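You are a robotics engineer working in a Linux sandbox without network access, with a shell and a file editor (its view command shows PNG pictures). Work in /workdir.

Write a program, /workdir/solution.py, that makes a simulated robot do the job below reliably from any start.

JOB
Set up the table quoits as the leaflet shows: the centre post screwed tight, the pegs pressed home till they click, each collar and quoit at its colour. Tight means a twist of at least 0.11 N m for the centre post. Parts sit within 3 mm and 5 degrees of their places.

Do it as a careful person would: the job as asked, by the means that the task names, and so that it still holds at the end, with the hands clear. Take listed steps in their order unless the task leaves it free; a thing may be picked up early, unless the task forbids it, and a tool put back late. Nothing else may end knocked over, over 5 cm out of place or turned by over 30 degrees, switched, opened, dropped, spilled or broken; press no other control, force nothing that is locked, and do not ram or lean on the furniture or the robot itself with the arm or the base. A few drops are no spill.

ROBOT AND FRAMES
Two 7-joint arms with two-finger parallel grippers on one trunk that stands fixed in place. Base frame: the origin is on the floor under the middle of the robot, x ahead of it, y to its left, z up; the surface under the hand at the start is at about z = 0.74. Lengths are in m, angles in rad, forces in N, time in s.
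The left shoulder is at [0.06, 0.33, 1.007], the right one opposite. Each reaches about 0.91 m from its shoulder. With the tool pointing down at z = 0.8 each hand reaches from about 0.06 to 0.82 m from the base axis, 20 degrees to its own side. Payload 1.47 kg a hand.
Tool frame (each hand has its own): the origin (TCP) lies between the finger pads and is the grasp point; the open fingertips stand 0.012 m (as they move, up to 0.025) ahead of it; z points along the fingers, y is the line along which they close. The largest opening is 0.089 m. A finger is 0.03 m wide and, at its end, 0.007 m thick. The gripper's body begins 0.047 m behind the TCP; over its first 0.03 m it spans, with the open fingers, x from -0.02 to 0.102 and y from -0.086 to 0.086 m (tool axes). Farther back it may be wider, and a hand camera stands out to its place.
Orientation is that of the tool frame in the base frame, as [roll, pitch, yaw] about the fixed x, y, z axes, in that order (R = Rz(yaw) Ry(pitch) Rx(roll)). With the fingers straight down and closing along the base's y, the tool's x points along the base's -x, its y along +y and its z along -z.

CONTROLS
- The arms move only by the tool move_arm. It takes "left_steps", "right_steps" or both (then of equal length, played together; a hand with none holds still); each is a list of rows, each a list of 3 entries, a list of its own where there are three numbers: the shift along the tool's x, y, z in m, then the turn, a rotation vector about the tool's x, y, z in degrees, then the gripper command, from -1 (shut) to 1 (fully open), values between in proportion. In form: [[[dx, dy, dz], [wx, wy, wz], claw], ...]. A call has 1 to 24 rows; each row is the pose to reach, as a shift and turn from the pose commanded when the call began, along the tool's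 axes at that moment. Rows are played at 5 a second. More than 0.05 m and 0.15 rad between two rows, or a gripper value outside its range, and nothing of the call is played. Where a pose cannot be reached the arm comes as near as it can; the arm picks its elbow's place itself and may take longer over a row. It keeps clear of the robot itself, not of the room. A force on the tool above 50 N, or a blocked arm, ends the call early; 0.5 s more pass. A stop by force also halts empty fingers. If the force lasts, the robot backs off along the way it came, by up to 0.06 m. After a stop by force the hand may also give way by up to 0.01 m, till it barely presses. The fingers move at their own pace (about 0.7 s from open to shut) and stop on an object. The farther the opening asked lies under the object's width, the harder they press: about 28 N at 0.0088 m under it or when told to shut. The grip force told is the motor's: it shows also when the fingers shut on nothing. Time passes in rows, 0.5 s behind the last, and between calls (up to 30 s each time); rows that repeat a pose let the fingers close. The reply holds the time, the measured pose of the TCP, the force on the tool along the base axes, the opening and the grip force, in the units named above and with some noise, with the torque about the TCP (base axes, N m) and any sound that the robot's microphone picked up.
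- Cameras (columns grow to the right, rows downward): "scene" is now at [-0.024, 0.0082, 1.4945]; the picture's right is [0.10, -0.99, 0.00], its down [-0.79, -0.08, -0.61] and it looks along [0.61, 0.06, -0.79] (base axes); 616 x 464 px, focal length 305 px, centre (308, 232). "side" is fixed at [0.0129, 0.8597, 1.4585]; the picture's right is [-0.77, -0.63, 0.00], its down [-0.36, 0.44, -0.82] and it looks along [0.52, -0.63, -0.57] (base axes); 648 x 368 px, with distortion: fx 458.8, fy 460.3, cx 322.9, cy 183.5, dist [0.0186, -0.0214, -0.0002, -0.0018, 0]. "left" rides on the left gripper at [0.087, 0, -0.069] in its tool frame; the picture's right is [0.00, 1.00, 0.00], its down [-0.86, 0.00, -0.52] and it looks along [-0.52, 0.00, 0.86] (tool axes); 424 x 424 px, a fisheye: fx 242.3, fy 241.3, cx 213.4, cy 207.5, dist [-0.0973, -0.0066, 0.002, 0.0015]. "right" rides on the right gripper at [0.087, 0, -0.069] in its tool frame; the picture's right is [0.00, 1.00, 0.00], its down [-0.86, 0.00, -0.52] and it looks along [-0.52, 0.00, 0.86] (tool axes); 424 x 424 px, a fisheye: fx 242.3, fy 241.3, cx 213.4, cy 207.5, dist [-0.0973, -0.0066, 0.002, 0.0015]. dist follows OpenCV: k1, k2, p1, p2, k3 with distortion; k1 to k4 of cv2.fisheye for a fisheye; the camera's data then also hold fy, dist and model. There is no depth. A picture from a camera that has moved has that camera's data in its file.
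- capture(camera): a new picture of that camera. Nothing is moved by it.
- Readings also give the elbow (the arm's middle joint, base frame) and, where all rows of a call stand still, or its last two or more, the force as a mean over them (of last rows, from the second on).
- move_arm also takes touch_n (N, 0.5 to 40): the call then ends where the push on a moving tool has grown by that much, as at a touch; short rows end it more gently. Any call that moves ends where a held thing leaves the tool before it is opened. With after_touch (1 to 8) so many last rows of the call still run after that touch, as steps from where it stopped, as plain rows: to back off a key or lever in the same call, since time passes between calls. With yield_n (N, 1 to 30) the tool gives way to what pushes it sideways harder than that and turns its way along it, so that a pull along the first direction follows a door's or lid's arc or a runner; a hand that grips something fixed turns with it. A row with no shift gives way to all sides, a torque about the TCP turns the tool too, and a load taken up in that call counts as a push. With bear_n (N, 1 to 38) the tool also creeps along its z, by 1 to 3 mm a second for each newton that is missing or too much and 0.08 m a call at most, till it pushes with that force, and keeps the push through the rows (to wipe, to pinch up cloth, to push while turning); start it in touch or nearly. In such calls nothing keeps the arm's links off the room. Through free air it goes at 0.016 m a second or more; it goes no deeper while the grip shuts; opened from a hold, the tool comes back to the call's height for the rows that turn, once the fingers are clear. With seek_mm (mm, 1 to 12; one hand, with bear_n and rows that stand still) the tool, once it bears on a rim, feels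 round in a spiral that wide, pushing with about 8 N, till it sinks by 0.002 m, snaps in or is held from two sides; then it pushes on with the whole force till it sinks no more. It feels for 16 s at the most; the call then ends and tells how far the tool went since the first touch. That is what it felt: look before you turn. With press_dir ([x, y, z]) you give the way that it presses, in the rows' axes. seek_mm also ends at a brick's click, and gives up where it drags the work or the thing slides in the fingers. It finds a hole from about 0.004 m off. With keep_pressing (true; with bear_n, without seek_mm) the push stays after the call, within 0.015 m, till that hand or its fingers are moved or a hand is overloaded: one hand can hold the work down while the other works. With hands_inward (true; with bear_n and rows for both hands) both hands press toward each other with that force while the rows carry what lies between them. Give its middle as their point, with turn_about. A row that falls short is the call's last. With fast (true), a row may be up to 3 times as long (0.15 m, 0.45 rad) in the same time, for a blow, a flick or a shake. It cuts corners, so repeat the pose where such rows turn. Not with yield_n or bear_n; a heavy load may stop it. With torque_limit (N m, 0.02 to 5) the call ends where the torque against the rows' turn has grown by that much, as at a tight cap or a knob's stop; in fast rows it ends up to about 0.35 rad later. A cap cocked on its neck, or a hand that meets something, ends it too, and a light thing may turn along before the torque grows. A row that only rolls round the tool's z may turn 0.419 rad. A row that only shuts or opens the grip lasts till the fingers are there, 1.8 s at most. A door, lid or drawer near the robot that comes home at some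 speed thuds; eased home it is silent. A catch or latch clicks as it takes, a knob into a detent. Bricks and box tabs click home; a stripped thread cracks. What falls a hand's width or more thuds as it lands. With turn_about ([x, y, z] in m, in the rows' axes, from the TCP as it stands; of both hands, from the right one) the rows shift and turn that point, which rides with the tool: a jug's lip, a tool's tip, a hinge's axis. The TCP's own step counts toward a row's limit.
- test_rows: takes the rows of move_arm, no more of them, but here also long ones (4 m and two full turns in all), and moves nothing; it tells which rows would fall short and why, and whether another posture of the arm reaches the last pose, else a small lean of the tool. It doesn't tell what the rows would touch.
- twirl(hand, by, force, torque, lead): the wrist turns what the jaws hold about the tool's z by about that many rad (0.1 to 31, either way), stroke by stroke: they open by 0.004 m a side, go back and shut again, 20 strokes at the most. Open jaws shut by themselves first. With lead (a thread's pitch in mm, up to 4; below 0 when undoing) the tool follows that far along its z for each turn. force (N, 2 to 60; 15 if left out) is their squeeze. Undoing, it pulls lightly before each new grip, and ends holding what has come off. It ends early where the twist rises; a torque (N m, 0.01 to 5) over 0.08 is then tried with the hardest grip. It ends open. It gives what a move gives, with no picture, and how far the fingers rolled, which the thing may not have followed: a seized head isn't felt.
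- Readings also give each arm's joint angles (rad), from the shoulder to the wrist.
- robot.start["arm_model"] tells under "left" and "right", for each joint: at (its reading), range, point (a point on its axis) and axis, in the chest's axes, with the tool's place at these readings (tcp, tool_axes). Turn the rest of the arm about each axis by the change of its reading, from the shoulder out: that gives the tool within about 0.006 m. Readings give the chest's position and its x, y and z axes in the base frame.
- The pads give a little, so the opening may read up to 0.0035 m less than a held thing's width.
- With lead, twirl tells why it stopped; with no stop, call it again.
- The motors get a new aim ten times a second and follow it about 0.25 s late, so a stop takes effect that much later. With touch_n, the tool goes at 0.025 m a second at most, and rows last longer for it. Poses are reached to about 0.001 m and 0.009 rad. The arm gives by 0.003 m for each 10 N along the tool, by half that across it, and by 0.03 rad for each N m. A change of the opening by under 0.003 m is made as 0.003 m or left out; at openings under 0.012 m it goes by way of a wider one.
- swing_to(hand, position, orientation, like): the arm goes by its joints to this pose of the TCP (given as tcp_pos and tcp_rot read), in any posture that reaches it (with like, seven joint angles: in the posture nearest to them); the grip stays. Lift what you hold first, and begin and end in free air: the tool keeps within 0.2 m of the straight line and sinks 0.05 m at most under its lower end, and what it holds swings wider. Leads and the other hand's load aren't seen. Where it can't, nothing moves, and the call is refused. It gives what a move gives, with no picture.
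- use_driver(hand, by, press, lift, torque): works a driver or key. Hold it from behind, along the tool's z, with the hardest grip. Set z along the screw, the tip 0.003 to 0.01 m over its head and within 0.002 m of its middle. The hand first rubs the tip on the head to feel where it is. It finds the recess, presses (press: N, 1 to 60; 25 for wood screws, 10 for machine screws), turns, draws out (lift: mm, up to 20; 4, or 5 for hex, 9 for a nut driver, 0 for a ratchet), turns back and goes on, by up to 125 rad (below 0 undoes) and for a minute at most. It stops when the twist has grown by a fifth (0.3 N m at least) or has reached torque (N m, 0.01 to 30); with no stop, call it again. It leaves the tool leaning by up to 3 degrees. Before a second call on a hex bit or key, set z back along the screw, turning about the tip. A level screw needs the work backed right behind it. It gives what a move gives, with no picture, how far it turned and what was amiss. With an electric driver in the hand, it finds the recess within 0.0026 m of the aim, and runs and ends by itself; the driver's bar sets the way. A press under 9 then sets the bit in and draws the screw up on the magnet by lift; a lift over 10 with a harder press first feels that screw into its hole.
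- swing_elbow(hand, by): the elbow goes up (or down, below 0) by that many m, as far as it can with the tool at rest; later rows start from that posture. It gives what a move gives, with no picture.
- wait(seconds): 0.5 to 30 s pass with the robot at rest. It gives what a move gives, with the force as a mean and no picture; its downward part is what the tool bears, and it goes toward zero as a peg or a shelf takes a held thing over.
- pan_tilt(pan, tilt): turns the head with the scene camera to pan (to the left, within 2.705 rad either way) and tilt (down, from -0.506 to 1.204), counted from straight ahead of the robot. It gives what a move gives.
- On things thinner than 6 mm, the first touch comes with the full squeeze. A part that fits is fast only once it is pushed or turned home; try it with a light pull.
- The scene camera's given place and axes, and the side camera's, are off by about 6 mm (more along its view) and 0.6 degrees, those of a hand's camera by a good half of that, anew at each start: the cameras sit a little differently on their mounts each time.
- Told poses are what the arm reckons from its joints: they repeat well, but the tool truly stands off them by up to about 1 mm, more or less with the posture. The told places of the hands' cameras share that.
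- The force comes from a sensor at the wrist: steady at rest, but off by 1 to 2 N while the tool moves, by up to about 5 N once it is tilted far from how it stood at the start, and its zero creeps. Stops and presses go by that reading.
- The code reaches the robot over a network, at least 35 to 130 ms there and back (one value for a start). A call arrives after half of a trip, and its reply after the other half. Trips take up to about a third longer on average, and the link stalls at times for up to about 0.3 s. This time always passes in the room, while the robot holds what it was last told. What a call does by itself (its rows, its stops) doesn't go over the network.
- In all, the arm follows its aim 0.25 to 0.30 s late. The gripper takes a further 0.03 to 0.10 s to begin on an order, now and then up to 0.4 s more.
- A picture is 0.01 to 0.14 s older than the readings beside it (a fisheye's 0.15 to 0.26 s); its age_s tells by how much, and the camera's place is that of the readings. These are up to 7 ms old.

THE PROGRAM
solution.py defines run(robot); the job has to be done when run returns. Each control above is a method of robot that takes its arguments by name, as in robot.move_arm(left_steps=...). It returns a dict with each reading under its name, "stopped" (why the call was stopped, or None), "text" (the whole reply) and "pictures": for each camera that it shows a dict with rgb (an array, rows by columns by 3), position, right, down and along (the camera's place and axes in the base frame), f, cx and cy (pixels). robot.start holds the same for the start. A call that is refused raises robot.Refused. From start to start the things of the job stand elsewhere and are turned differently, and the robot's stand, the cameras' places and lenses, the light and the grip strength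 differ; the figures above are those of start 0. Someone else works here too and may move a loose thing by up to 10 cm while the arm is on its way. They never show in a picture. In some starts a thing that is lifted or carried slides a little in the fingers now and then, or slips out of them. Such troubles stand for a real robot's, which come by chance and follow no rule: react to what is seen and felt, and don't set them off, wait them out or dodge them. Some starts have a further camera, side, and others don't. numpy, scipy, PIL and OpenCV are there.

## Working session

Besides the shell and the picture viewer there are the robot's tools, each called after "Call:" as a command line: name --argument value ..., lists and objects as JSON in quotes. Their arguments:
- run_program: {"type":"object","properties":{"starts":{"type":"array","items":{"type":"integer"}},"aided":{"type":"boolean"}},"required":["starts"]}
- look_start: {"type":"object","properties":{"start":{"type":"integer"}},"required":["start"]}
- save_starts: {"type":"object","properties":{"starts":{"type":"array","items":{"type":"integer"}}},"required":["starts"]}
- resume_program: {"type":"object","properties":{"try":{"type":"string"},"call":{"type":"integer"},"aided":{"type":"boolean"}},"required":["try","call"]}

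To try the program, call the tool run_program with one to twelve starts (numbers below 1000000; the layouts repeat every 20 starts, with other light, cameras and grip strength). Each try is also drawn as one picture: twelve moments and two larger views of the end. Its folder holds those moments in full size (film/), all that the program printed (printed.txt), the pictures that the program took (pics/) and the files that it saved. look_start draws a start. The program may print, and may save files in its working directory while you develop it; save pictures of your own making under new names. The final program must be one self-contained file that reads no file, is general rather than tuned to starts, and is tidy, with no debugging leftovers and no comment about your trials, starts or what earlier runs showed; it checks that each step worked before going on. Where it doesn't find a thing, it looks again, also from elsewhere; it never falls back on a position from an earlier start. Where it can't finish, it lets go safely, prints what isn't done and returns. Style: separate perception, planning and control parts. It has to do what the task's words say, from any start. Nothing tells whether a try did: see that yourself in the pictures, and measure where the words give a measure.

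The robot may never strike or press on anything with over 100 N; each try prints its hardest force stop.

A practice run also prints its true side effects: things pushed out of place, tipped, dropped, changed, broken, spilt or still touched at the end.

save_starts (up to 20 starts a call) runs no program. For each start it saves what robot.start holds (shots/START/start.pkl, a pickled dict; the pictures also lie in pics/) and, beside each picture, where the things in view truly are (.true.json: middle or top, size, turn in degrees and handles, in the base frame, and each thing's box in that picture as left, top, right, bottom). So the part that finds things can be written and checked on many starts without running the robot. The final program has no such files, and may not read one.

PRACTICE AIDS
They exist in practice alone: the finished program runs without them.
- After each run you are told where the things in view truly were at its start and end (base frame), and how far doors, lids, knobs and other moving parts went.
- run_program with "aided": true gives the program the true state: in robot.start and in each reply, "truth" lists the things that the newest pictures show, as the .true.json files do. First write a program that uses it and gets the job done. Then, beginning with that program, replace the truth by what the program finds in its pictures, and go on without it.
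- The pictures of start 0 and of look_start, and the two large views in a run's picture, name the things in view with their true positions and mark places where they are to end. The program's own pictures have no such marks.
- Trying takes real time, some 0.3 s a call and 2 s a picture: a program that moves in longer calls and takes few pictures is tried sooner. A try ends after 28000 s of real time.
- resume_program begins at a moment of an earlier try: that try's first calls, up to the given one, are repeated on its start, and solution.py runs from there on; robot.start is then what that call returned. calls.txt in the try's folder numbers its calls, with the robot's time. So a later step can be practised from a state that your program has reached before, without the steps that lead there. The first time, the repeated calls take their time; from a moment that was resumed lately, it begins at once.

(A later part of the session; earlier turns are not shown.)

```bash
cd /workdir && cat src/30_scene.py
```

```text
# ----------------------------------------------------------------------------
# Perception: what is where
# ----------------------------------------------------------------------------

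class Part:
    """A part of the kit, with its seat in the frame of the cross and the part that must be there before it."""

    def __init__(self, name, shape, seat=None, base=None):
        self.name, self.shape, self.seat, self.base = name, shape, seat, base
        self.pose = None
        self.held = False
        self.seated = False
        self.fast = False          # screwed tight or pressed home
        self.placings = 0
        self.views = []            # the views that show it where it now is
        self.missed = []           # the hand's poses at grasps that failed

    @property
    def spheres(self):
        return carried(self.pose, self.shape.spheres)


def on_deck(colour, shape, sunk=0.0):
    return frame((*SEATS[colour], Bar.height / 2 + shape.height / 2 - sunk))


class Scene:
    def __init__(self):
        self.cross = Part("lower bar", Cross(LOWER_BAR, None))
        self.upper = Part("upper bar", UPPER_BAR, np.eye(4))
        self.post = Part("centre post", POST, on_deck("white", POST), self.upper)
        self.pegs = [Part("peg for " + colour, PEG, on_deck(colour, PEG, TENON), self.post) for colour in list(SEATS)[:4]]
        self.collars = [Part(colour + " collar", Collar(colour), on_deck(colour, Collar), stick)
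                        for colour, stick in zip(SEATS, [*self.pegs, self.post])]
        self.quoits = [Part(colour + " quoit", Quoit(colour), on_deck(colour, Quoit), collar)
                       for colour, collar in zip(SEATS, self.collars)]
        self.parts = [self.upper, self.post, *self.pegs, *self.collars, *self.quoits]
        self.leaflet = NO_SPHERES
        self.rack = NO_SPHERES
        self.trays = np.zeros(Plan.size, bool)
        self.bare = np.zeros(Plan.size, bool)

    def loose(self, parts=None):
        return [part for part in parts or self.parts if not part.seated and not part.held]

    def target(self, part):
        return self.cross.pose @ part.seat

    def spheres(self, *left_out):
        """Everything known that stands on the table or is held, but for the parts named."""
        parts = [part for part in [self.cross, *self.parts] if part.pose is not None and part not in left_out]
        return np.vstack([self.leaflet, self.rack] + [part.spheres for part in parts])

    def hiding(self, *left_out):
        """The spheres that may hide a thing from a camera above the table."""
        return self.spheres(*left_out)[len(self.leaflet):]

    @staticmethod
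    def _at(raster, points):
        cells = np.round((np.asarray(points)[:, :2] - Plan.corner) / Plan.cell).astype(int)
        return raster[tuple(np.clip(cells, 0, np.array(Plan.size) - 1).T)]

    def floor(self, points):
        return np.where(self._at(self.trays, points), TRAY, TABLE)

    def is_bare(self, points):
        return self._at(self.bare, points).all()

    def move_cross(self, pose):
        self.cross.pose = shifted(pose, (DECK - Bar.height / 2 - pose[2, 3]) * UP)
        for part in self.parts:
            if part.seated:
                part.pose = self.target(part)

    def book(self, part, seated):
        """Note that a part is at its seat, or that it is not."""
        if seated or part.seated:
            part.pose, part.views = self.target(part) if seated else None, []
        part.seated = seated
        self.cross.shape = Cross(LOWER_BAR, UPPER_BAR if self.upper.seated else None)

    def read_surroundings(self, plan):
        """Map the trays, the bare table top and the leaflet."""
        self.bare = plan.bare
        self.trays = np.zeros(Plan.size, bool)
        for patch in plan.trays:
            self.trays |= plan.filled(cv2.boxPoints(cv2.minAreaRect(patch.astype(np.float32))), 0.009)
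        if plan.leaflet is not None:
            hull = cv2.convexHull(plan.leaflet.astype(np.float32))[:, 0]
            corners = np.column_stack([hull, np.full(len(hull), TABLE)])
            # Its foot is the line of support, facing the robot, along which the outline runs longest.
            feet = []
            for yaw in np.radians(np.arange(-35, 36)):
                local = apply(frame(turn=-yaw * UP), corners)
                front = local[local[:, 0] < local[:, 0].min() + 0.012]
                feet.append((np.ptp(front[:, 1]) - 5 * np.ptp(front[:, 0]), yaw, front))
            _, yaw, front = max(feet, key=lambda foot: foot[0])
            sheet = grid([0], front[:, 1].mean() + np.arange(-0.23, 0.24, 0.02), np.arange(0, 0.3, 0.02))
            sheet[:, 0] = 0.3 * sheet[:, 2] + front[:, 0].min() + 0.012
            self.leaflet = balls(apply(frame(TABLE * UP, yaw * UP), sheet), 0.012)

    def track_cross(self, views, reach=8):
        """Update the cross from views that show it about where it was."""
        spheres = self.hiding(self.cross, *[self.upper] * self.upper.seated)
        fit = Fit(self.cross.shape, self.cross.pose, views, flat(0.01, 0.05, 0.0003), spheres, reach)
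        if fit.match < 0.5 or fit.confirmed < 40:
            return False
        self.move_cross(fit.pose)
        return True

    def find_cross(self, plan):
        known = self.cross.pose
        for guess in plan.lying(self.cross.shape):
            self.move_cross(guess)
            if self.track_cross(nearest_views(plan.views, guess, 1), reach=10):
                return True
        self.cross.pose = known
        if known is not None:
            self.move_cross(known)
        return False

    def shows_seated(self, part, views):
        """Whether the views show a part at its seat; None where they show too little of the place."""
        if isinstance(part.shape, Stick):
            spread, aside, above = flat(0.002, 0, 0.005, 0.05), 0.0045, TENON
        elif isinstance(part.shape, Bar):
            spread, aside, above = flat(0.003, 0.02, 0.003, 0.04), 0.003, 0.003
        else:
            # A quoit has play round its collar; it is laid again while there is hope of doing better.
            limit = min(0.003, 0.0016 + 0.0004 * part.placings) if isinstance(part.shape, Quoit) else 0.003
            spread, aside, above = flat(0.004), limit, 0.003
        target = self.target(part)
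        fit = Fit(part.shape, target, views, spread, self.hiding(part, self.cross, self.upper), 7)
        if fit.expected < 25:
            return None
        off = (fit.pose - target)[:3, 3]
        return fit.match > 0.5 and np.hypot(*off[:2]) < aside and abs(off[2]) < above and lean_of(fit.pose) < 0.14

    def review(self, views):
        """Check which parts are at their seats. What has been made fast stays there."""
        for part in self.parts:
            if not part.held and not part.fast and (part.base is None or part.base.seated):
                seated = self.shows_seated(part, nearest_views(views, self.target(part), 3))
                if seated is not None:
                    self.book(part, seated)

    def _fit_lying(self, shape, guess, views, spheres, reach):
        long = isinstance(shape, (Bar, Fallen))
        spread = np.array([0.01, 0.01, 0.005, 0.15, 0.04, 0.05]) if isinstance(shape, Bar) else \
            np.array([0.008, 0.008, 0.005, 0, 0.1, 0.2]) if long else flat(0.008, 0, 0.005, 0.15)
        fit = Fit(shape, guess, views, spread, spheres, reach)
        if lean_of(fit.pose) > 0.2:
            return fit
        # Most things lie level; clear of a tray's edge it takes strong evidence to think otherwise.
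        floors = self.floor(carried(fit.pose, shape.spheres))
        underside = fit.pose[2, 3] - shape.height / 2
        even = np.ptp(floors) == 0 and underside < TRAY + 0.007
        height = floors[0] if even else min((TABLE, TRAY, DECK, RACK), key=lambda floor: abs(floor - underside))
        level = frame((*fit.pose[:2, 3], height + shape.height / 2), yaw_of(fit.pose) * UP)
        lying = Fit(shape, level, views, flat(0.008, spread[5]), spheres, 4)
        return lying if lying.match > fit.match - (0.15 if even else 0.04) else fit

    def fit_loose(self, part, guess, views, reach=8):
        """Fit a loose part; None where the views do not bear it out."""
        spheres = self.hiding(part)
        if is_on_side(guess):
            fit = self._fit_lying(Fallen(part.shape), guess @ inverse(ON_SIDE), views, spheres, reach)
            fit.pose = fit.pose @ ON_SIDE
        elif isinstance(part.shape, Stick):
            fit = Fit(part.shape, guess, views, flat(0.008, 0, 0.0005, 0.004), spheres, reach)
        else:
            fit = self._fit_lying(part.shape, guess, views, spheres, reach)
        plausible = TABLE < fit.pose[2, 3] < DECK + 0.04 and abs(lean_of(fit.pose) - lean_of(guess)) < 0.8
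        return fit if plausible and fit.match >= (0.5 if isinstance(part.shape, (Bar, Stick)) else 0.6) else None

    def best_fit(self, part, guesses, views, enough):
        """The best fit from some guesses, or the first whose match is good enough."""
        best = None
        for guess in guesses:
            fit = self.fit_loose(part, guess, nearest_views(views, guess, 4 if isinstance(part.shape, Stick) else 2), 9)
            if fit and (best is None or fit.match > best.match):
                best = fit
                if best.match > enough:
                    break
        return best

    def track(self, part, view):
        """Update a loose part from a new view; False where it is no longer about where it was."""
        alone = self.fit_loose(part, part.pose, [view])
        if alone is None:
            return False
        joint = self.fit_loose(part, alone.pose, nearest_views(part.views, part.pose, 2) + [view], reach=4)
        agreed = joint and distance(joint.pose, alone.pose) < 0.004 and joint.match > 0.8 * alone.match
        part.pose, part.views = (joint.pose, joint.views) if agreed else (alone.pose, alone.views)
        return True

    def find_lying(self, part, plan):
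        fit = None if isinstance(part.shape, Stick) else self.best_fit(part, plan.lying(part.shape), plan.views, 0.7)
        if isinstance(part.shape, (Stick, Collar)) and (fit is None or fit.match < 0.7):
            guesses = [guess @ frame(turn=yaw * UP) @ ON_SIDE for guess in plan.lying(Fallen(part.shape), 6) for yaw in (0, np.pi)]
            fallen = self.best_fit(part, guesses, plan.views, 1.0)
            if fallen and fallen.match > (fit.match if fit else 0.62):
                fit = fallen
        if fit:
            part.pose, part.views = fit.pose, fit.views

    def find_standing(self, plan):
        """Find the sticks that stand off the cross; the nearest peg gets the first seat."""
        wanted = self.loose([self.post, *self.pegs])
        seats = np.array([self.target(part)[:2, 3] for part in (self.post, *self.pegs)])
        found = []
        for place in plan.standing():
            if np.linalg.norm(seats - place, axis=1).min() > 0.03:
                for shape, part in {part.shape: part for part in wanted}.items():
                    guess = frame((*place, (RACK - TENON if shape is PEG else TRAY) + shape.height / 2))
                    fit = self.best_fit(part, [guess] + [shifted(guess, by) for by in circle(0.005, count=4)], plan.views, 0.75)
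                    if fit and fit.match > 0.6:
                        found.append((shape, fit))
        kept = []
        for shape, fit in sorted(found, key=lambda entry: -entry[1].match):
            room = sum(part.shape is shape for part in wanted) - sum(kind is shape for kind, _ in kept)
            if room and all(distance(fit.pose, other.pose) > 0.02 for _, other in kept):
                kept.append((shape, fit))
        for shape, fit in sorted(kept, key=lambda entry: distance(entry[1].pose, self.cross.pose)):
            part = next(part for part in wanted if part.shape is shape and part.pose is None)
            part.pose, part.views = fit.pose, fit.views
        row = np.array([fit.pose[:3, 3] for shape, fit in kept if shape is PEG])
        if len(row) == len(self.pegs):
            along = np.linalg.svd(row - row.mean(0))[2][0]
            rack = frame((*row.mean(0)[:2], RACK - 0.004), np.arctan2(along[1], along[0]) * UP)
            self.rack = carried(rack, balls(grid(np.linspace(-0.096, 0.096, 28), np.linspace(-0.011, 0.011, 4), [0]), 0.004))

    def find_parts(self, plan):
        """Forget where the loose parts were, and find them anew."""
        for part in self.loose():
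            part.pose, part.views = None, []
        if self.loose([self.post, *self.pegs]):
            self.find_standing(plan)
        for part in self.loose():
            if part.pose is None:
                self.find_lying(part, plan)


def nearest_views(views, pose, count):
    """The views that show a place best."""
    points = pose[:3, 3] + circle(0.02, count=8)
    return sorted(views, key=lambda view: distance(view.pose, pose) / (view.sees(points).mean() + 0.01))[:count]
```

```bash
cd /workdir && cat src/40_plan.py
```

```text
# ----------------------------------------------------------------------------
# Planning: reach, clearance, grips and routes
# ----------------------------------------------------------------------------

FINGERS_DOWN = np.diag([1.0, -1.0, -1.0, 1.0])
HEADINGS = np.radians(np.arange(0, 360, 10))
TILTS = np.radians([0, 8, 14, 20, 27, 34])
STANDING_UP_TILTS = np.radians([58, 50, 42])
UPPER_ARM, FOREARM = 0.298, 0.351
LONGEST_STRETCH = 0.644
OVERHEAD = DECK + POST.height + 0.014      # nothing of the kit stands higher than this


def hand_pose(position, heading, tilt=0.0):
    """Fingers down with the camera toward the heading, and the fingertips tilted that way too."""
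    return frame(position, heading * UP) @ frame(turn=(0, -tilt, 0)) @ FINGERS_DOWN


def bearing(hand, position):
    offset = position - SHOULDER[hand]
    return np.arctan2(offset[1], offset[0])


def coordinates(pose, near):
    """A hand's pose as position, heading (the one next to near) and tilt vector."""
    tilt = turn_between(-UP, pose[:3, 2])
    return np.r_[pose[:3, 3], near + wrap(yaw_of(frame(turn=-tilt) @ pose) - near), tilt[:2]]


def from_coordinates(values):
    return frame(values[:3], (*values[4:], 0)) @ hand_pose((0, 0, 0), values[3])


def posture(hand, pose):
    """How an arm reaches a pose with its elbow up: the wrist's distance, and the twist and bend of the wrist."""
    axis = pose[:3, 2]
    flange = pose[:3, 3] - 0.247 * axis - SHOULDER[hand]
    outward = unit(flange - axis * (flange @ axis))
    wrist = flange - 0.076 * outward
    stretch = np.linalg.norm(wrist)
    dip = np.arccos(np.clip((stretch ** 2 + FOREARM ** 2 - UPPER_ARM ** 2) / (2 * stretch * FOREARM), -1, 1)) + 0.223
    forearm = Rotation.from_rotvec(dip * unit(np.cross(UP, wrist))).apply(wrist / stretch)
    bend = np.arccos(np.clip(forearm @ axis, -1, 1)) * (1 if axis[2] < forearm[2] or axis @ unit(wrist * (1, 1, 0)) < 0.5 else -1)
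    return stretch, np.arccos(np.clip(outward @ pose[:3, 0], -1, 1)), bend


def strain(hand, pose):
    """How awkward a pose is for an arm; infinite where it is out of reach or the wrist might flip over."""
    stretch, twist, bend = posture(hand, pose)
    if stretch > LONGEST_STRETCH or twist > 2.6 or bend < 0.35 or pose[0, 3] < 0.25:
        return np.inf
    return 1.5 * ramp(stretch, 0.61, LONGEST_STRETCH) ** 2 + 0.05 * twist ** 2 + ramp(twist, 2.0, 2.6) + ramp(bend, 0.65, 0.35)


def clearance(pose, opening, spheres):
    """The least gap between the hand and the spheres, up to 0.05 m."""
    local = (spheres[:, :3] - pose[:3, 3]) @ pose[:3, :3]
    gap = 0.05
    for low, high in hand_boxes(opening):
        outside = np.maximum(np.maximum(low - local, local - high), 0)
        gap = min(gap, (np.sqrt((outside ** 2).sum(1)) - spheres[:, 3]).min(initial=gap))
    return gap


def around(spheres, position, radius):
    return spheres[np.linalg.norm(spheres[:, :2] - position[:2], axis=1) < radius]


def underside(shape, pose):
    return pose[2, 3] - (shape.width if is_on_side(pose) else shape.height) / 2


def neighbours(scene, part, pose):
    """The spheres round a part at some pose, without those of what it rests on."""
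    spheres = around(scene.spheres(part), pose[:3, 3], 0.3)
    return spheres[spheres[:, 2] > underside(part.shape, pose)]


def crowding(gap, wanted):
    return np.inf if gap < 0.0012 else 3 * ramp(gap, wanted, 0) ** 2


def floor_gap(scene, pose, width, opening):
    """How far the fingertips stay above the table or tray while they close."""
    tips = np.vstack([grid((-0.016, 0, 0.016), np.outer((-1, 1), (gap / 2, gap / 2 + 0.008)).ravel(), [fingertip(gap)])
                      for gap in (width, opening)])
    points = apply(pose, tips)
    return (points[:, 2] - scene.floor(points)).min()


def hand_on(shape, heading, tilt, setback=0.0):
    """The hand's pose in the frame of a part that it grips."""
    turned = hand_pose((0, 0, 0), heading, tilt)
    if isinstance(shape, Stick):
        return frame((0, 0, shape.height / 2 - 0.021)) @ turned @ frame((0, 0, -0.006))
    # A low part is taken as far down as the lowest corner of the pads allows.
    depth = min(shape.height / 2 - 0.001, 0.009)
    behind = min(0.015, max(depth * np.tan(np.pi / 4 - tilt), 0.0012 / np.tan(tilt + 1e-6))) + setback
    corner = (-behind * np.cos(heading), -behind * np.sin(heading), -depth)
    return frame(corner) @ turned @ frame((0.015, 0, -fingertip(shape.width)))


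def holds(part, tilt):
    """The hand's possible poses in the frame of a part, each with a cost."""
    shape = part.shape
    if is_on_side(part.pose):
        toward_top = inverse(ON_SIDE) @ frame((-max(shape.height / 2 - 0.019, 0), 0, 0))
        return [(toward_top @ hand_on(Fallen(shape), heading, tilt), 0.0) for heading in (0, np.pi)]
    if isinstance(shape, Bar):
        return [(hand_on(shape, heading, tilt, setback), 20 * setback) for heading in (0, np.pi) for setback in (0.041, 0.05, 0.06)]
    return [(hand_on(shape, heading, tilt), 0.0) for heading in HEADINGS]


class Grasp:
    def __init__(self, hand, on_part, opening, cost):
        self.hand, self.on_part, self.opening, self.cost = hand, on_part, opening, cost


def grasps(scene, part, hand, tilt, skew=0.0):
    """The ways of a hand to take a part at that tilt, the best first.

    With skew the pads lean against the part's sides: good enough to fetch it nearer.
    """
    shape = part.shape
    spheres = neighbours(scene, part, part.pose)
    grip_point = frame((0, 0, fingertip(shape.width) - 0.008))
    found = []
    for on_part, cost in holds(part, tilt):
        pose = part.pose @ on_part @ grip_point @ frame(turn=(skew, 0, 0)) @ inverse(grip_point)
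        cost += max(strain(hand, pose), strain(hand, shifted(pose, 0.05 * UP))) + 8 * abs(skew)
        cost += sum(2.0 for failed in part.missed if np.allclose(failed[:3], pose[:3], atol=0.3) and distance(failed, pose) < 0.015)
        if not np.isfinite(cost):
            continue
        for play in (0.012, 0.007):
            opening = shape.width + play
            rise = max(0.0, 0.0008 - floor_gap(scene, pose, shape.width, opening))
            raised = shifted(pose, rise * UP)
            gap = min(clearance(shifted(raised, up * UP), opening, spheres) for up in (0, 0.03))
            total = cost + crowding(gap, 0.012) + 4 * rise / 0.003 + 60 * (0.012 - play)
            if np.isfinite(total) and rise < part.pose[2, 3] - underside(shape, part.pose) - 0.002:
                found.append(Grasp(hand, inverse(part.pose) @ raised, opening, total))
    return sorted(found, key=lambda grasp: grasp.cost)


class Placing:
    """How a held part goes to its target: turned by spin about its axis, and let go drop above it."""

    def __init__(self, spin, drop, cost):
        self.spin, self.drop, self.cost = spin, drop, cost


def placing(scene, part, hand, on_part, target):
    """The best way to bring a part that is held so to a target pose; None if there is none."""
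    shape, opening = part.shape, part.shape.width + 0.01
    spheres = neighbours(scene, part, target)
    threaded = isinstance(shape, (Collar, Quoit)) and distance(target, scene.target(part)) < 0.005
    best = None
    for spin in [0.0] if isinstance(shape, Bar) else HEADINGS:
        pose = target @ frame(turn=spin * UP) @ on_part
        tilt = np.pi - lean_of(pose)
        cost = max(strain(hand, pose), strain(hand, shifted(pose, (0.1 if threaded else 0.04) * UP))) + 3 * tilt
        if tilt > 1.0 or not np.isfinite(cost) or (best and cost > best.cost):
            continue
        # Where a tall stick meets the palm before the ring is down, the ring slides the rest.
        for drop in np.arange(0, 0.027, 0.002) if threaded else (0.0, 0.002, 0.004):
            low = shifted(pose, drop * UP)
            gap = clearance(low, opening, spheres)
            if gap > 0.0025 and lowest_point(low, shape.width, NO_SPHERES) > underside(shape, target) - 0.001:
                gap = min(gap, clearance(shifted(low, 0.03 * UP), opening, spheres))
                total = cost + crowding(gap, 0.008) + crowding(clearance(low, opening, scene.leaflet), 0.035)
                total += drop * (200 if isinstance(shape, Quoit) else 60)
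                if np.isfinite(total) and (best is None or total < best.cost):
                    best = Placing(spin, drop, total)
                if gap > 0.004:
                    break
    return best


def transfer(scene, part, target, hands=HANDS, skews=(0.0,)):
    """The best grasp from which a part can be brought to a target pose; None if there is none.

    A fallen part is taken with the fingers slanting toward its foot, and stood up by slanting them the other way.
    """
    tilts = STANDING_UP_TILTS if is_on_side(part.pose) and not is_on_side(target) else TILTS
    best, least = None, np.inf
    for tilt, hand, skew in itertools.product(tilts, hands, skews):
        if tilts is TILTS and 3 * tilt > least:
            break
        few = isinstance(part.shape, Bar) or is_on_side(part.pose)
        for grasp in grasps(scene, part, hand, tilt, skew)[:12 if few else 1]:
            way = placing(scene, part, hand, grasp.on_part, target) if grasp.cost < least else None
            if way and grasp.cost + way.cost < least:
                best, least = grasp, grasp.cost + way.cost
    return best


def fingertip_pose(scene, part, point):
    """The hand, and its pose, that best presses down on a point of a part with the shut fingertips."""
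    spheres = around(scene.spheres(part), point, 0.3)
    options = []
    for hand, heading, tilt in itertools.product(HANDS, HEADINGS, TILTS):
        pose = hand_pose(point, heading, tilt) @ frame((0.004, 0, -fingertip(0.0)))
        cost = strain(hand, shifted(pose, 0.025 * UP)) + 3 * tilt
        if np.isfinite(cost):
            options.append((cost + crowding(clearance(pose, 0.0, spheres), 0.02), hand, pose))
    return min(options, key=lambda option: option[0])[1:]


def resting_places(scene, part):
    """Poses on the bare table, near the robot's middle, where a part can be put down and taken again."""
    fallen, long = is_on_side(part.pose), isinstance(part.shape, Bar)
    if long:
        footprint = grid(np.arange(-0.14, 0.141, 0.01), (-0.03, 0, 0.03), [0])
    else:
        footprint = np.vstack([circle(radius, count=12) for radius in (0.015, 0.03, 0.045)])
    height = TABLE + (part.shape.width if fallen else part.shape.height) / 2
    spheres = scene.spheres(part)
    places = []
    for x, y, yaw in itertools.product(np.arange(0.4, 0.8, 0.02), np.arange(-0.3, 0.7, 0.02),
                                       np.radians([-90, -45, 0, 45, 90]) if long or fallen else [0.0]):
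        pose = frame((x, y, height), yaw * UP)
        points = apply(pose, footprint)
        if scene.is_bare(points):
            gap = np.linalg.norm(points[::3, None, :2] - around(spheres, pose[:3, 3], 0.25)[:, :2], axis=2).min(initial=0.04)
            if gap > 0.012:
                places.append((np.hypot(x - 0.5, y - scene.cross.pose[1, 3] / 2) - 3 * gap, pose))
    kept = []
    for _, pose in sorted(places, key=lambda entry: entry[0]):
        if all(distance(pose, other) > 0.05 or abs(yaw_of(pose) - yaw_of(other)) > 0.1 for other in kept):
            kept.append(pose)
    return [pose @ ON_SIDE if fallen else pose for pose in kept[:40]]


def within_reach(hand, pose):
    """The pose, drawn back toward the shoulder as far as the arm needs."""
    for _ in range(40):
        if posture(hand, pose)[0] < LONGEST_STRETCH - 0.002:
            break
        pose = shifted(pose, 0.005 * unit((SHOULDER[hand] - pose[:3, 3]) * (1, 1, 0)))
    return pose


def viewpoint(scene, hand, point, height, heading, tilt):
    """A free pose with the camera at that height, looking at a point; None if there is none."""
    turned = hand_pose((0, 0, 0), heading, tilt)
    along = turned[:3, :3] @ CAMERA_ALONG
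    pose = within_reach(hand, shifted(turned, point + along * (height - point[2]) / along[2] - turned[:3, :3] @ CAMERA_AT))
    free = np.isfinite(strain(hand, pose)) and clearance(pose, FULL_OPENING, scene.spheres()) > 0.015
    return pose if free else None


def lowest_point(pose, opening, load):
    tips = apply(pose, grid((-0.015, 0.015), (-opening / 2, opening / 2), [fingertip(opening)]))
    held = carried(pose, load)
    return min(tips[:, 2].min(), (held[:, 2] - held[:, 3]).min(initial=np.inf))


def route(hand, start, goal, opening, spheres, load=NO_SPHERES):
    """Waypoints, as coordinates, that lead up, across and down to the goal; load is in the tool frame."""
    goal = coordinates(goal, bearing(hand, goal[:3, 3]))

    def is_free(a, b):
        count = int(max(np.linalg.norm((b - a)[:3]) / 0.015, abs(b - a)[3:].max() / 0.12)) + 2
        for values in np.linspace(a, b, count):
            pose = from_coordinates(values)
            near = around(spheres, values, 0.25)
            held = carried(pose, load[::1 + len(load) // 40])
            gaps = np.linalg.norm(held[:, None, :3] - near[:, :3], axis=2) - held[:, 3:] - near[:, 3]
            if min(clearance(pose, opening, near), gaps.min(initial=1)) < 0.01:
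                return False
        return True

    def raised(end, rise, back):
        pose = from_coordinates(end)
        rise += max(0.0, OVERHEAD - lowest_point(pose, opening, load))
        return np.r_[within_reach(hand, shifted(pose, (-back, 0, rise)))[:3, 3], end[3:]]

    for rise, back in ((0, 0), (0.02, 0), (0.04, 0), (0.02, 0.05), (0.06, 0.1), (0.12, 0.2)):
        middle = [raised(start, rise, 0), raised(start, rise, back), raised(goal, rise, back), raised(goal, rise, 0)]
        if all(is_free(a, b) for a, b in zip(middle, middle[1:])):
            return middle + [goal]
    raise Setback("there is no free way for the %s hand" % hand)
```

```bash
cd /workdir && cat src/50_control.py src/55_skills.py
```

```text
# ----------------------------------------------------------------------------
# Control: one arm with its hand and camera
# ----------------------------------------------------------------------------

class Link:
    """The robot, its latest readings, and how many clicks it has heard."""

    def __init__(self, robot):
        self.robot = robot
        self.readings = robot.start
        self.clicks = 0

    def call(self, control, **arguments):
        try:
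            reply = getattr(self.robot, control)(**arguments)
        except self.robot.Refused as refusal:
            raise Setback("%s was refused: %s" % (control, refusal))
        if "left_tcp_pos" in reply:
            self.readings = reply
        for line in reply["text"].splitlines():
            self.clicks += line.startswith("heard") and ("snap" in line or "click" in line)
        return reply


class Arm:
    def __init__(self, link, hand):
        self.link, self.hand = link, hand
        self.camera = Camera()
        self.aim = self.pose           # the commanded pose, which the robot does not tell
        self.asked = self.opening
        self.part = None
        self.on_part = None            # the hand's pose in the frame of the held part

    def reading(self, name):
        return np.array(self.link.readings["%s_%s" % (self.hand, name)])

    @property
    def pose(self):
        pose = frame(self.reading("tcp_pos"))
        pose[:3, :3] = Rotation.from_euler("xyz", self.reading("tcp_rot")).as_matrix()
        return pose

    @property
    def opening(self):
        return float(self.reading("gripper_width"))

    @property
    def force(self):
        return self.reading("force")

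    @property
    def coordinates(self):
        wrist = self.reading("joint angles")[6] * (1 if self.hand == "left" else -1)
        return coordinates(self.aim, bearing(self.hand, self.aim[:3, 3]) + wrist)

    @property
    def held_pose(self):
        return self.pose @ inverse(self.on_part)

    @property
    def load(self):
        """The spheres of the held part in the tool frame."""
        return carried(inverse(self.on_part), self.part.shape.spheres) if self.part else NO_SPHERES

    def _play(self, rows, **options):
        """Play rows of (shift, turn) in the tool's axes; gives why the call stopped, or None."""
        claw = float(np.clip(2 * self.asked / FULL_OPENING - 1, -1, 1))
        steps = [[[float(v) for v in shift], [float(v) for v in np.degrees(turn)], claw] for shift, turn in rows]
        stopped = self.link.call("move_arm", **{self.hand + "_steps": steps}, **options)["stopped"]
        self.aim = self.pose if stopped else self.aim @ frame(*rows[-1])
        if self.part is not None:
            self.part.pose = self.held_pose
            if self.opening < self.part.shape.width - 0.008:
                lost, _ = self.part, self.forget_part()
                lost.pose = None
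                raise Setback("the %s left the fingers" % lost.name)
        return stopped

    def _rows(self, poses):
        steps = [inverse(self.aim) @ pose for pose in poses]
        return [(step[:3, 3], Rotation.from_matrix(step[:3, :3]).as_rotvec()) for step in steps]

    def forget_part(self):
        if self.part is not None:
            self.part.held, self.part.views = False, []
        self.part = self.on_part = None

    def _sweep(self, waypoints):
        stride = 0.025 if self.part else 0.04
        poses, here = [], self.coordinates
        for there in waypoints:
            span = max(np.linalg.norm((there - here)[:3]) / stride, np.linalg.norm((there - here)[3:]) / 0.125)
            if span > 0.02 or there is waypoints[-1]:
                # The first and the last row of a stretch are half as long as the others.
                count = max(int(np.ceil(span)), 1)
                poses += [from_coordinates(here + min((row + 0.5) / count, 1) * (there - here)) for row in range(count + 1)]
                here = there
        poses += poses[-1:] * 2
        for first in range(0, len(poses), 24):
            stopped = self._play(self._rows(poses[first:first + 24]))
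            if stopped:
                raise Setback("the %s arm was stopped: %s" % (self.hand, stopped))

    def follow(self, waypoints):
        """Go through free air by waypoints given as coordinates, and come to rest."""
        for remaining in (waypoints, waypoints[-1:]):
            self._sweep(remaining)
            off = inverse(self.aim) @ self.pose
            shift, turn = off[:3, 3], Rotation.from_matrix(off[:3, :3]).as_rotvec()
            if np.linalg.norm(shift) < 0.003 and np.linalg.norm(turn) < 0.03:
                self.aim = self.aim @ frame(0.25 * shift, 0.25 * turn)
                return
            self.aim = self.pose
        if np.linalg.norm(shift) > 0.015 or np.linalg.norm(turn) > 0.1:
            raise Setback("the %s arm fell short by %.3f m" % (self.hand, np.linalg.norm(shift)))

    def move(self, pose):
        self.follow([coordinates(pose, self.coordinates[3])])

    def trim(self, pose):
        """Come as near to a pose close by as the joints' steps allow."""
        for _ in range(3):
            error = pose[:3, 3] - self.pose[:3, 3]
            turn = Rotation.from_matrix(pose[:3, :3] @ self.pose[:3, :3].T).magnitude()
            if np.linalg.norm(error[:2]) < 0.0005 and abs(error[2]) < 0.002 and turn < 0.012:
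                return
            self.move(pose)

    def feel(self, pose, force):
        """Go slowly to a pose; True where something was touched on the way."""
        here, there = self.coordinates, coordinates(pose, self.coordinates[3])
        count = int(np.clip(max(np.linalg.norm((there - here)[:3]) / 0.004, abs(there - here)[3:].max() / 0.05), 1, 21)) + 1
        poses = [from_coordinates(values) for values in np.linspace(here, there, count + 1)[1:]]
        return self._play(self._rows(poses + poses[-1:] * 2), touch_n=force) is not None

    def step(self, shift=(0, 0, 0), roll=0.0):
        """A small step of the commanded pose, also under load; the forces are read at rest after it."""
        self._play([(self.aim[:3, :3].T @ shift, (0, 0, roll))] * 3)

    def _downward(self):
        return [float(v) for v in self.aim[:3, :3].T @ -UP]

    def seek(self, radius_mm, force):
        """Bear down and feel round for a hole."""
        self._play([((0, 0, 0), (0, 0, 0))] * 5, bear_n=force, seek_mm=radius_mm, press_dir=self._downward())
        self.aim = self.pose

    def roll(self, angle, **options):
        """Turn the tool about its own axis; True where the twist ended the turn."""
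        count = int(np.ceil(abs(angle) / (0.2 if "torque_limit" in options else 0.4)))
        return self._play([((0, 0, 0), (0, 0, angle * i / count)) for i in range(1, count + 1)], **options) is not None

    def unwind(self, joints):
        """Bring the arm back near these joint angles, with the hand ending where it is."""
        if abs(self.reading("joint angles") - joints).max() > 1.3:
            self.link.call("swing_to", hand=self.hand, like=list(joints), position=self.reading("tcp_pos").tolist(),
                           orientation=self.reading("tcp_rot").tolist())
            self.aim = self.pose

    def set_opening(self, opening):
        self.asked = min(opening, FULL_OPENING)
        self._play([((0, 0, 0), (0, 0, 0))])

    def lean_in(self, depth):
        """Aim deeper under load. The arm then gives outward, which a step toward the shoulder makes up for."""
        inward = unit((SHOULDER[self.hand] - self.pose[:3, 3]) * (1, 1, 0))
        self.step(depth * (0.3 * inward - UP) + np.clip(0.0003 * self.force * (1, 1, 0), -0.002, 0.002))

    def bear(self, force):
        """Push straight down with about that force."""
        for _ in range(12):
            missing = force - self.force[2]
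            if abs(missing) < 2:
                break
            self.lean_in(np.clip(0.0007 * missing, -0.008, 0.006))

    def ease(self):
        """Take a push back."""
        for _ in range(8):
            if self.force[2] < 2:
                break
            self.lean_in(-min(0.0007 * self.force[2], 0.008))
        self.aim = self.pose

    def grip(self, part):
        """Shut the fingers on a part, which they centre and square up between them."""
        self.set_opening(0.0)
        if not -0.005 < self.opening - part.shape.width < 0.003:
            raise Setback("the fingers shut to %.4f m on the %s" % (self.opening, part.name))
        held = inverse(self.pose) @ part.pose
        axis = unit(held[:3, 2] * (1, 0, 1))
        across = np.array([0.0, np.sign(held[1, 1]) if isinstance(part.shape, Bar) else 1.0, 0.0])
        held[:3] = np.column_stack([np.cross(across, axis), across, axis, held[:3, 3] * (1, 0, 1)])
        self.part, self.on_part, part.held = part, inverse(held), True
        part.pose = self.held_pose

    def release(self, opening):
        self.forget_part()
        self.set_opening(opening)

    def look(self):
        picture = self.link.call("capture", camera=self.hand)["pictures"][self.hand]
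        return View(picture, self.camera, self.pose, self.opening)



# ----------------------------------------------------------------------------
# Control: looking round, fetching and carrying
# ----------------------------------------------------------------------------

# Where the cameras look, as (x, y, heading, tilt). The slanting views show the sticks clear of their rack.
DOWN, SLANT = CAMERA_TILT, CAMERA_TILT + 0.26
SURVEY = {"right": [(0.56, -0.38, 1.0, DOWN), (0.56, -0.1, -0.7, DOWN)],
          "left": [(0.6, 0.57, -0.7, DOWN), (0.52, 0.45, -0.9, SLANT), (0.62, 0.37, -1.0, DOWN),
                   (0.52, 0.3, 1.0, SLANT), (0.56, 0.13, 0.7, DOWN)]}
WIDER_SURVEY = {"right": [(0.48, -0.52, 0.7, DOWN), (0.7, -0.45, 0.7, DOWN), (0.68, -0.2, -0.7, DOWN),
                          (0.5, -0.25, -0.9, SLANT), (0.5, 0.0, -0.6, SLANT)],
                "left": [(0.48, 0.7, -0.6, DOWN), (0.72, 0.66, -0.4, DOWN), (0.76, 0.45, -0.5, DOWN),
                         (0.66, 0.22, 0.7, DOWN), (0.45, 0.35, 1.1, DOWN)]}
PARKED_JOINTS = (-0.59, -0.4, 0.0, 2.3, 0.0, 1.23, -0.59)


class Handler:
    """Both arms at the table, and what they know of it."""

    def __init__(self, robot):
        self.link = Link(robot)
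        self.arms = {hand: Arm(self.link, hand) for hand in HANDS}
        self.scene = Scene()

    def _go(self, arm, pose):
        arm.follow(route(arm.hand, arm.coordinates, pose, arm.opening, self.scene.spheres(arm.part), arm.load))

    def park(self, arm):
        pose = hand_pose((0.36, 1.6 * SHOULDER[arm.hand][1], 1.0), 0.0)
        if distance(arm.pose, pose) > 0.02:
            self._go(arm, pose)
            if arm.part is None:
                arm.unwind(PARKED_JOINTS)

    def travel(self, arm, pose):
        """Take a hand over everything to a pose, with the other one out of the way."""
        for other in self.arms.values():
            if other is not arm:
                self.park(other)
        self._go(arm, pose)

    def rise(self, arm, height):
        arm.move(within_reach(arm.hand, shifted(arm.pose, height * UP)))

    def holder(self, part):
        return next((arm for arm in self.arms.values() if arm.part is part), None)

    def look_at(self, arm, point, height, heading, tilt):
        """A view of a point; None where the hand cannot go."""
        pose = viewpoint(self.scene, arm.hand, np.asarray(point), height, heading, tilt)
        if pose is None:
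            return None
        if arm.part is None:
            arm.asked = FULL_OPENING
        self.travel(arm, pose)
        return arm.look()

    def overview(self, spots):
        views = [self.look_at(self.arms[hand], (x, y, TABLE), 1.04, heading, tilt)
                 for hand in spots for x, y, heading, tilt in spots[hand]]
        return [view for view in views if view]

    def calibrate(self, arm):
        """Learn how a hand's camera sits from views of the lower bar all round."""
        for _ in range(3):
            middle = self.scene.cross.pose[:3, 3]
            ways = ((0.96, 1.6, 0.0), (0.96, 0.8, CAMERA_TILT), (0.95, 0.0, 0.0), (0.96, -1.6, 0.0), (0.99, -2.4, 0.0))
            views = [self.look_at(arm, middle, height, bearing(arm.hand, middle) + heading, tilt) for height, heading, tilt in ways]
            views = [view for view in views if view]
            if len(views) >= 3:
                mount, pose, match = calibrate(views, self.scene.cross.shape, self.scene.cross.pose)
                if match > 0.6:
                    arm.camera.mount = mount
                    self.scene.move_cross(pose)
                    return
            self.look_for_cross(arm)
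        raise Setback("the %s camera's views of the lower bar do not agree" % arm.hand)

    def get_bearings(self):
        """Find the leaflet, the trays and the lower bar, calibrate the cameras, and find the parts."""
        for arm in self.arms.values():
            self.park(arm)
        views = self.overview(SURVEY)
        if not self.scene.find_cross(Plan(views)):
            views += self.overview(WIDER_SURVEY)
            if not self.scene.find_cross(Plan(views)):
                raise Setback("the lower bar is not in sight")
        self.scene.read_surroundings(Plan(views))
        for arm in self.arms.values():
            self.calibrate(arm)
        plan = Plan(views)
        self.scene.read_surroundings(plan)
        self.scene.find_parts(plan)

    def survey(self, part):
        """Find the cross and the parts anew; look from more places if the one that is wanted is missing."""
        scene, views = self.scene, []
        for spots in (SURVEY, WIDER_SURVEY):
            views += self.overview(spots)
            plan = Plan(views)
            found = scene.find_cross(plan)
            if found:
                scene.read_surroundings(plan)
                scene.review(views)
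                scene.find_parts(plan)
                if part.pose is not None:
                    return
        if not found:
            raise Setback("the cross is not in sight")

    def look_for_cross(self, arm):
        """Find the cross anew with one hand."""
        views = []
        for x, y, heading in ((0.62, 0.05, 0.0), (0.55, -0.05, -0.6), (0.55, 0.15, 0.6)):
            views += self.overview({arm.hand: [(x, y, bearing(arm.hand, np.array([x, y, 0])) + heading, 0.3)]})
            if views and self.scene.find_cross(Plan(views)):
                return
        raise Setback("the cross is not in sight")

    def inspect(self):
        """Look at the cross from all round, and check what is at its seat."""
        middle, views = self.scene.cross.pose[:3, 3], []
        for hand, arm in self.arms.items():
            views += [self.look_at(arm, middle, 1.0, bearing(hand, middle) + heading, 0.15) for heading in (-1.3, 1.3)]
        views = [view for view in views if view]
        if len(views) < 2 or not self.scene.track_cross(views):
            raise Setback("the cross is not where it was")
        self.scene.review(views)

    def _track(self, arm, part):
        if not self.scene.track(part, arm.look()):
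            raise Setback("the %s is not where it was" % part.name)

    def fetch(self, part, choose):
        """Pick a part up by the grasp that choose(hands) gives, and lift it; gives the arm."""
        def hover(height):
            return within_reach(arm.hand, shifted(part.pose @ grasp.on_part, height * UP))

        grasp = choose(HANDS)
        arm = self.arms[grasp.hand]
        arm.asked = FULL_OPENING
        high = OVERHEAD - lowest_point(part.pose @ grasp.on_part, grasp.opening, NO_SPHERES)
        self.travel(arm, hover(max(high, 0.07)))
        self._track(arm, part)
        grasp = choose([arm.hand])
        if grasp is None:
            raise Setback("the %s hand cannot take the %s" % (arm.hand, part.name))
        arm.set_opening(grasp.opening)
        self.travel(arm, hover(0.03))
        self._track(arm, part)
        goal = part.pose @ grasp.on_part
        arm.move(hover(0.022))
        part.missed.append(goal)
        if arm.feel(goal, 4):
            if arm.pose[2, 3] > goal[2, 3] + 0.003:
                raise Setback("the fingers touched something above the %s" % part.name)
            arm.step(0.001 * UP)
        arm.grip(part)
        arm.move(shifted(arm.pose, 0.02 * UP))
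        part.missed.pop()
        self.check_grip(arm, arm.look())
        return arm

    def check_grip(self, arm, view):
        """Follow a held part that has slid between the pads."""
        shape, held = arm.part.shape, arm.held_pose
        steady = Fit(shape, held, [view], (0.001, 0.0002, 0.001, 0.003, 0.01, 0.003), reach=4)
        slid = Fit(shape, held, [view], (0.004, 0.0002, 0.004, 0.003, 0.08, 0.003), reach=12)
        self.note_grip(arm, steady, slid)
        if slid.match > steady.match + 0.15:
            arm.on_part = inverse(slid.pose) @ arm.pose

    def note_grip(self, arm, steady, slid):
        pass

    def hover(self, arm, heights):
        """Bring the held part down to each height above its seat, looking at it and at the cross every time.

        Gives the hand's pose for letting go.
        """
        part, scene = arm.part, self.scene
        way = placing(scene, part, arm.hand, arm.on_part, scene.target(part))
        if way is None:
            raise Setback("the %s hand cannot bring the %s to its place" % (arm.hand, part.name))

        def goal(height):
            return shifted(scene.target(part) @ frame(turn=way.spin * UP) @ arm.on_part, height * UP)

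        for height in heights:
            if height == heights[0]:
                self.travel(arm, within_reach(arm.hand, goal(height)))
            else:
                arm.move(goal(height + way.drop))
            view = arm.look()
            self.check_grip(arm, view)
            if not scene.track_cross([view]):
                raise Setback("the cross is not where it was")
            arm.trim(goal(height + way.drop * (height != heights[0])))
        return goal(way.drop)

    def let_go(self, arm):
        """Open the fingers and take them up clear of everything."""
        arm.release(arm.opening + 0.012)
        self.withdraw(arm)

    def withdraw(self, arm):
        height = OVERHEAD - lowest_point(arm.pose, arm.opening, arm.load)
        if height > 0:
            self.rise(arm, height)

    def put_down(self, arm, place):
        """Lay the held part on the table at a pose."""
        part = arm.part
        way = placing(self.scene, part, arm.hand, arm.on_part, place)
        if way is None:
            raise Setback("the %s hand cannot put the %s down" % (arm.hand, part.name))
        goal = place @ frame(turn=way.spin * UP) @ arm.on_part
        self.travel(arm, shifted(goal, 0.03 * UP))
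        arm.feel(shifted(goal, -0.008 * UP), 4)
        self.let_go(arm)
        part.pose = place
```

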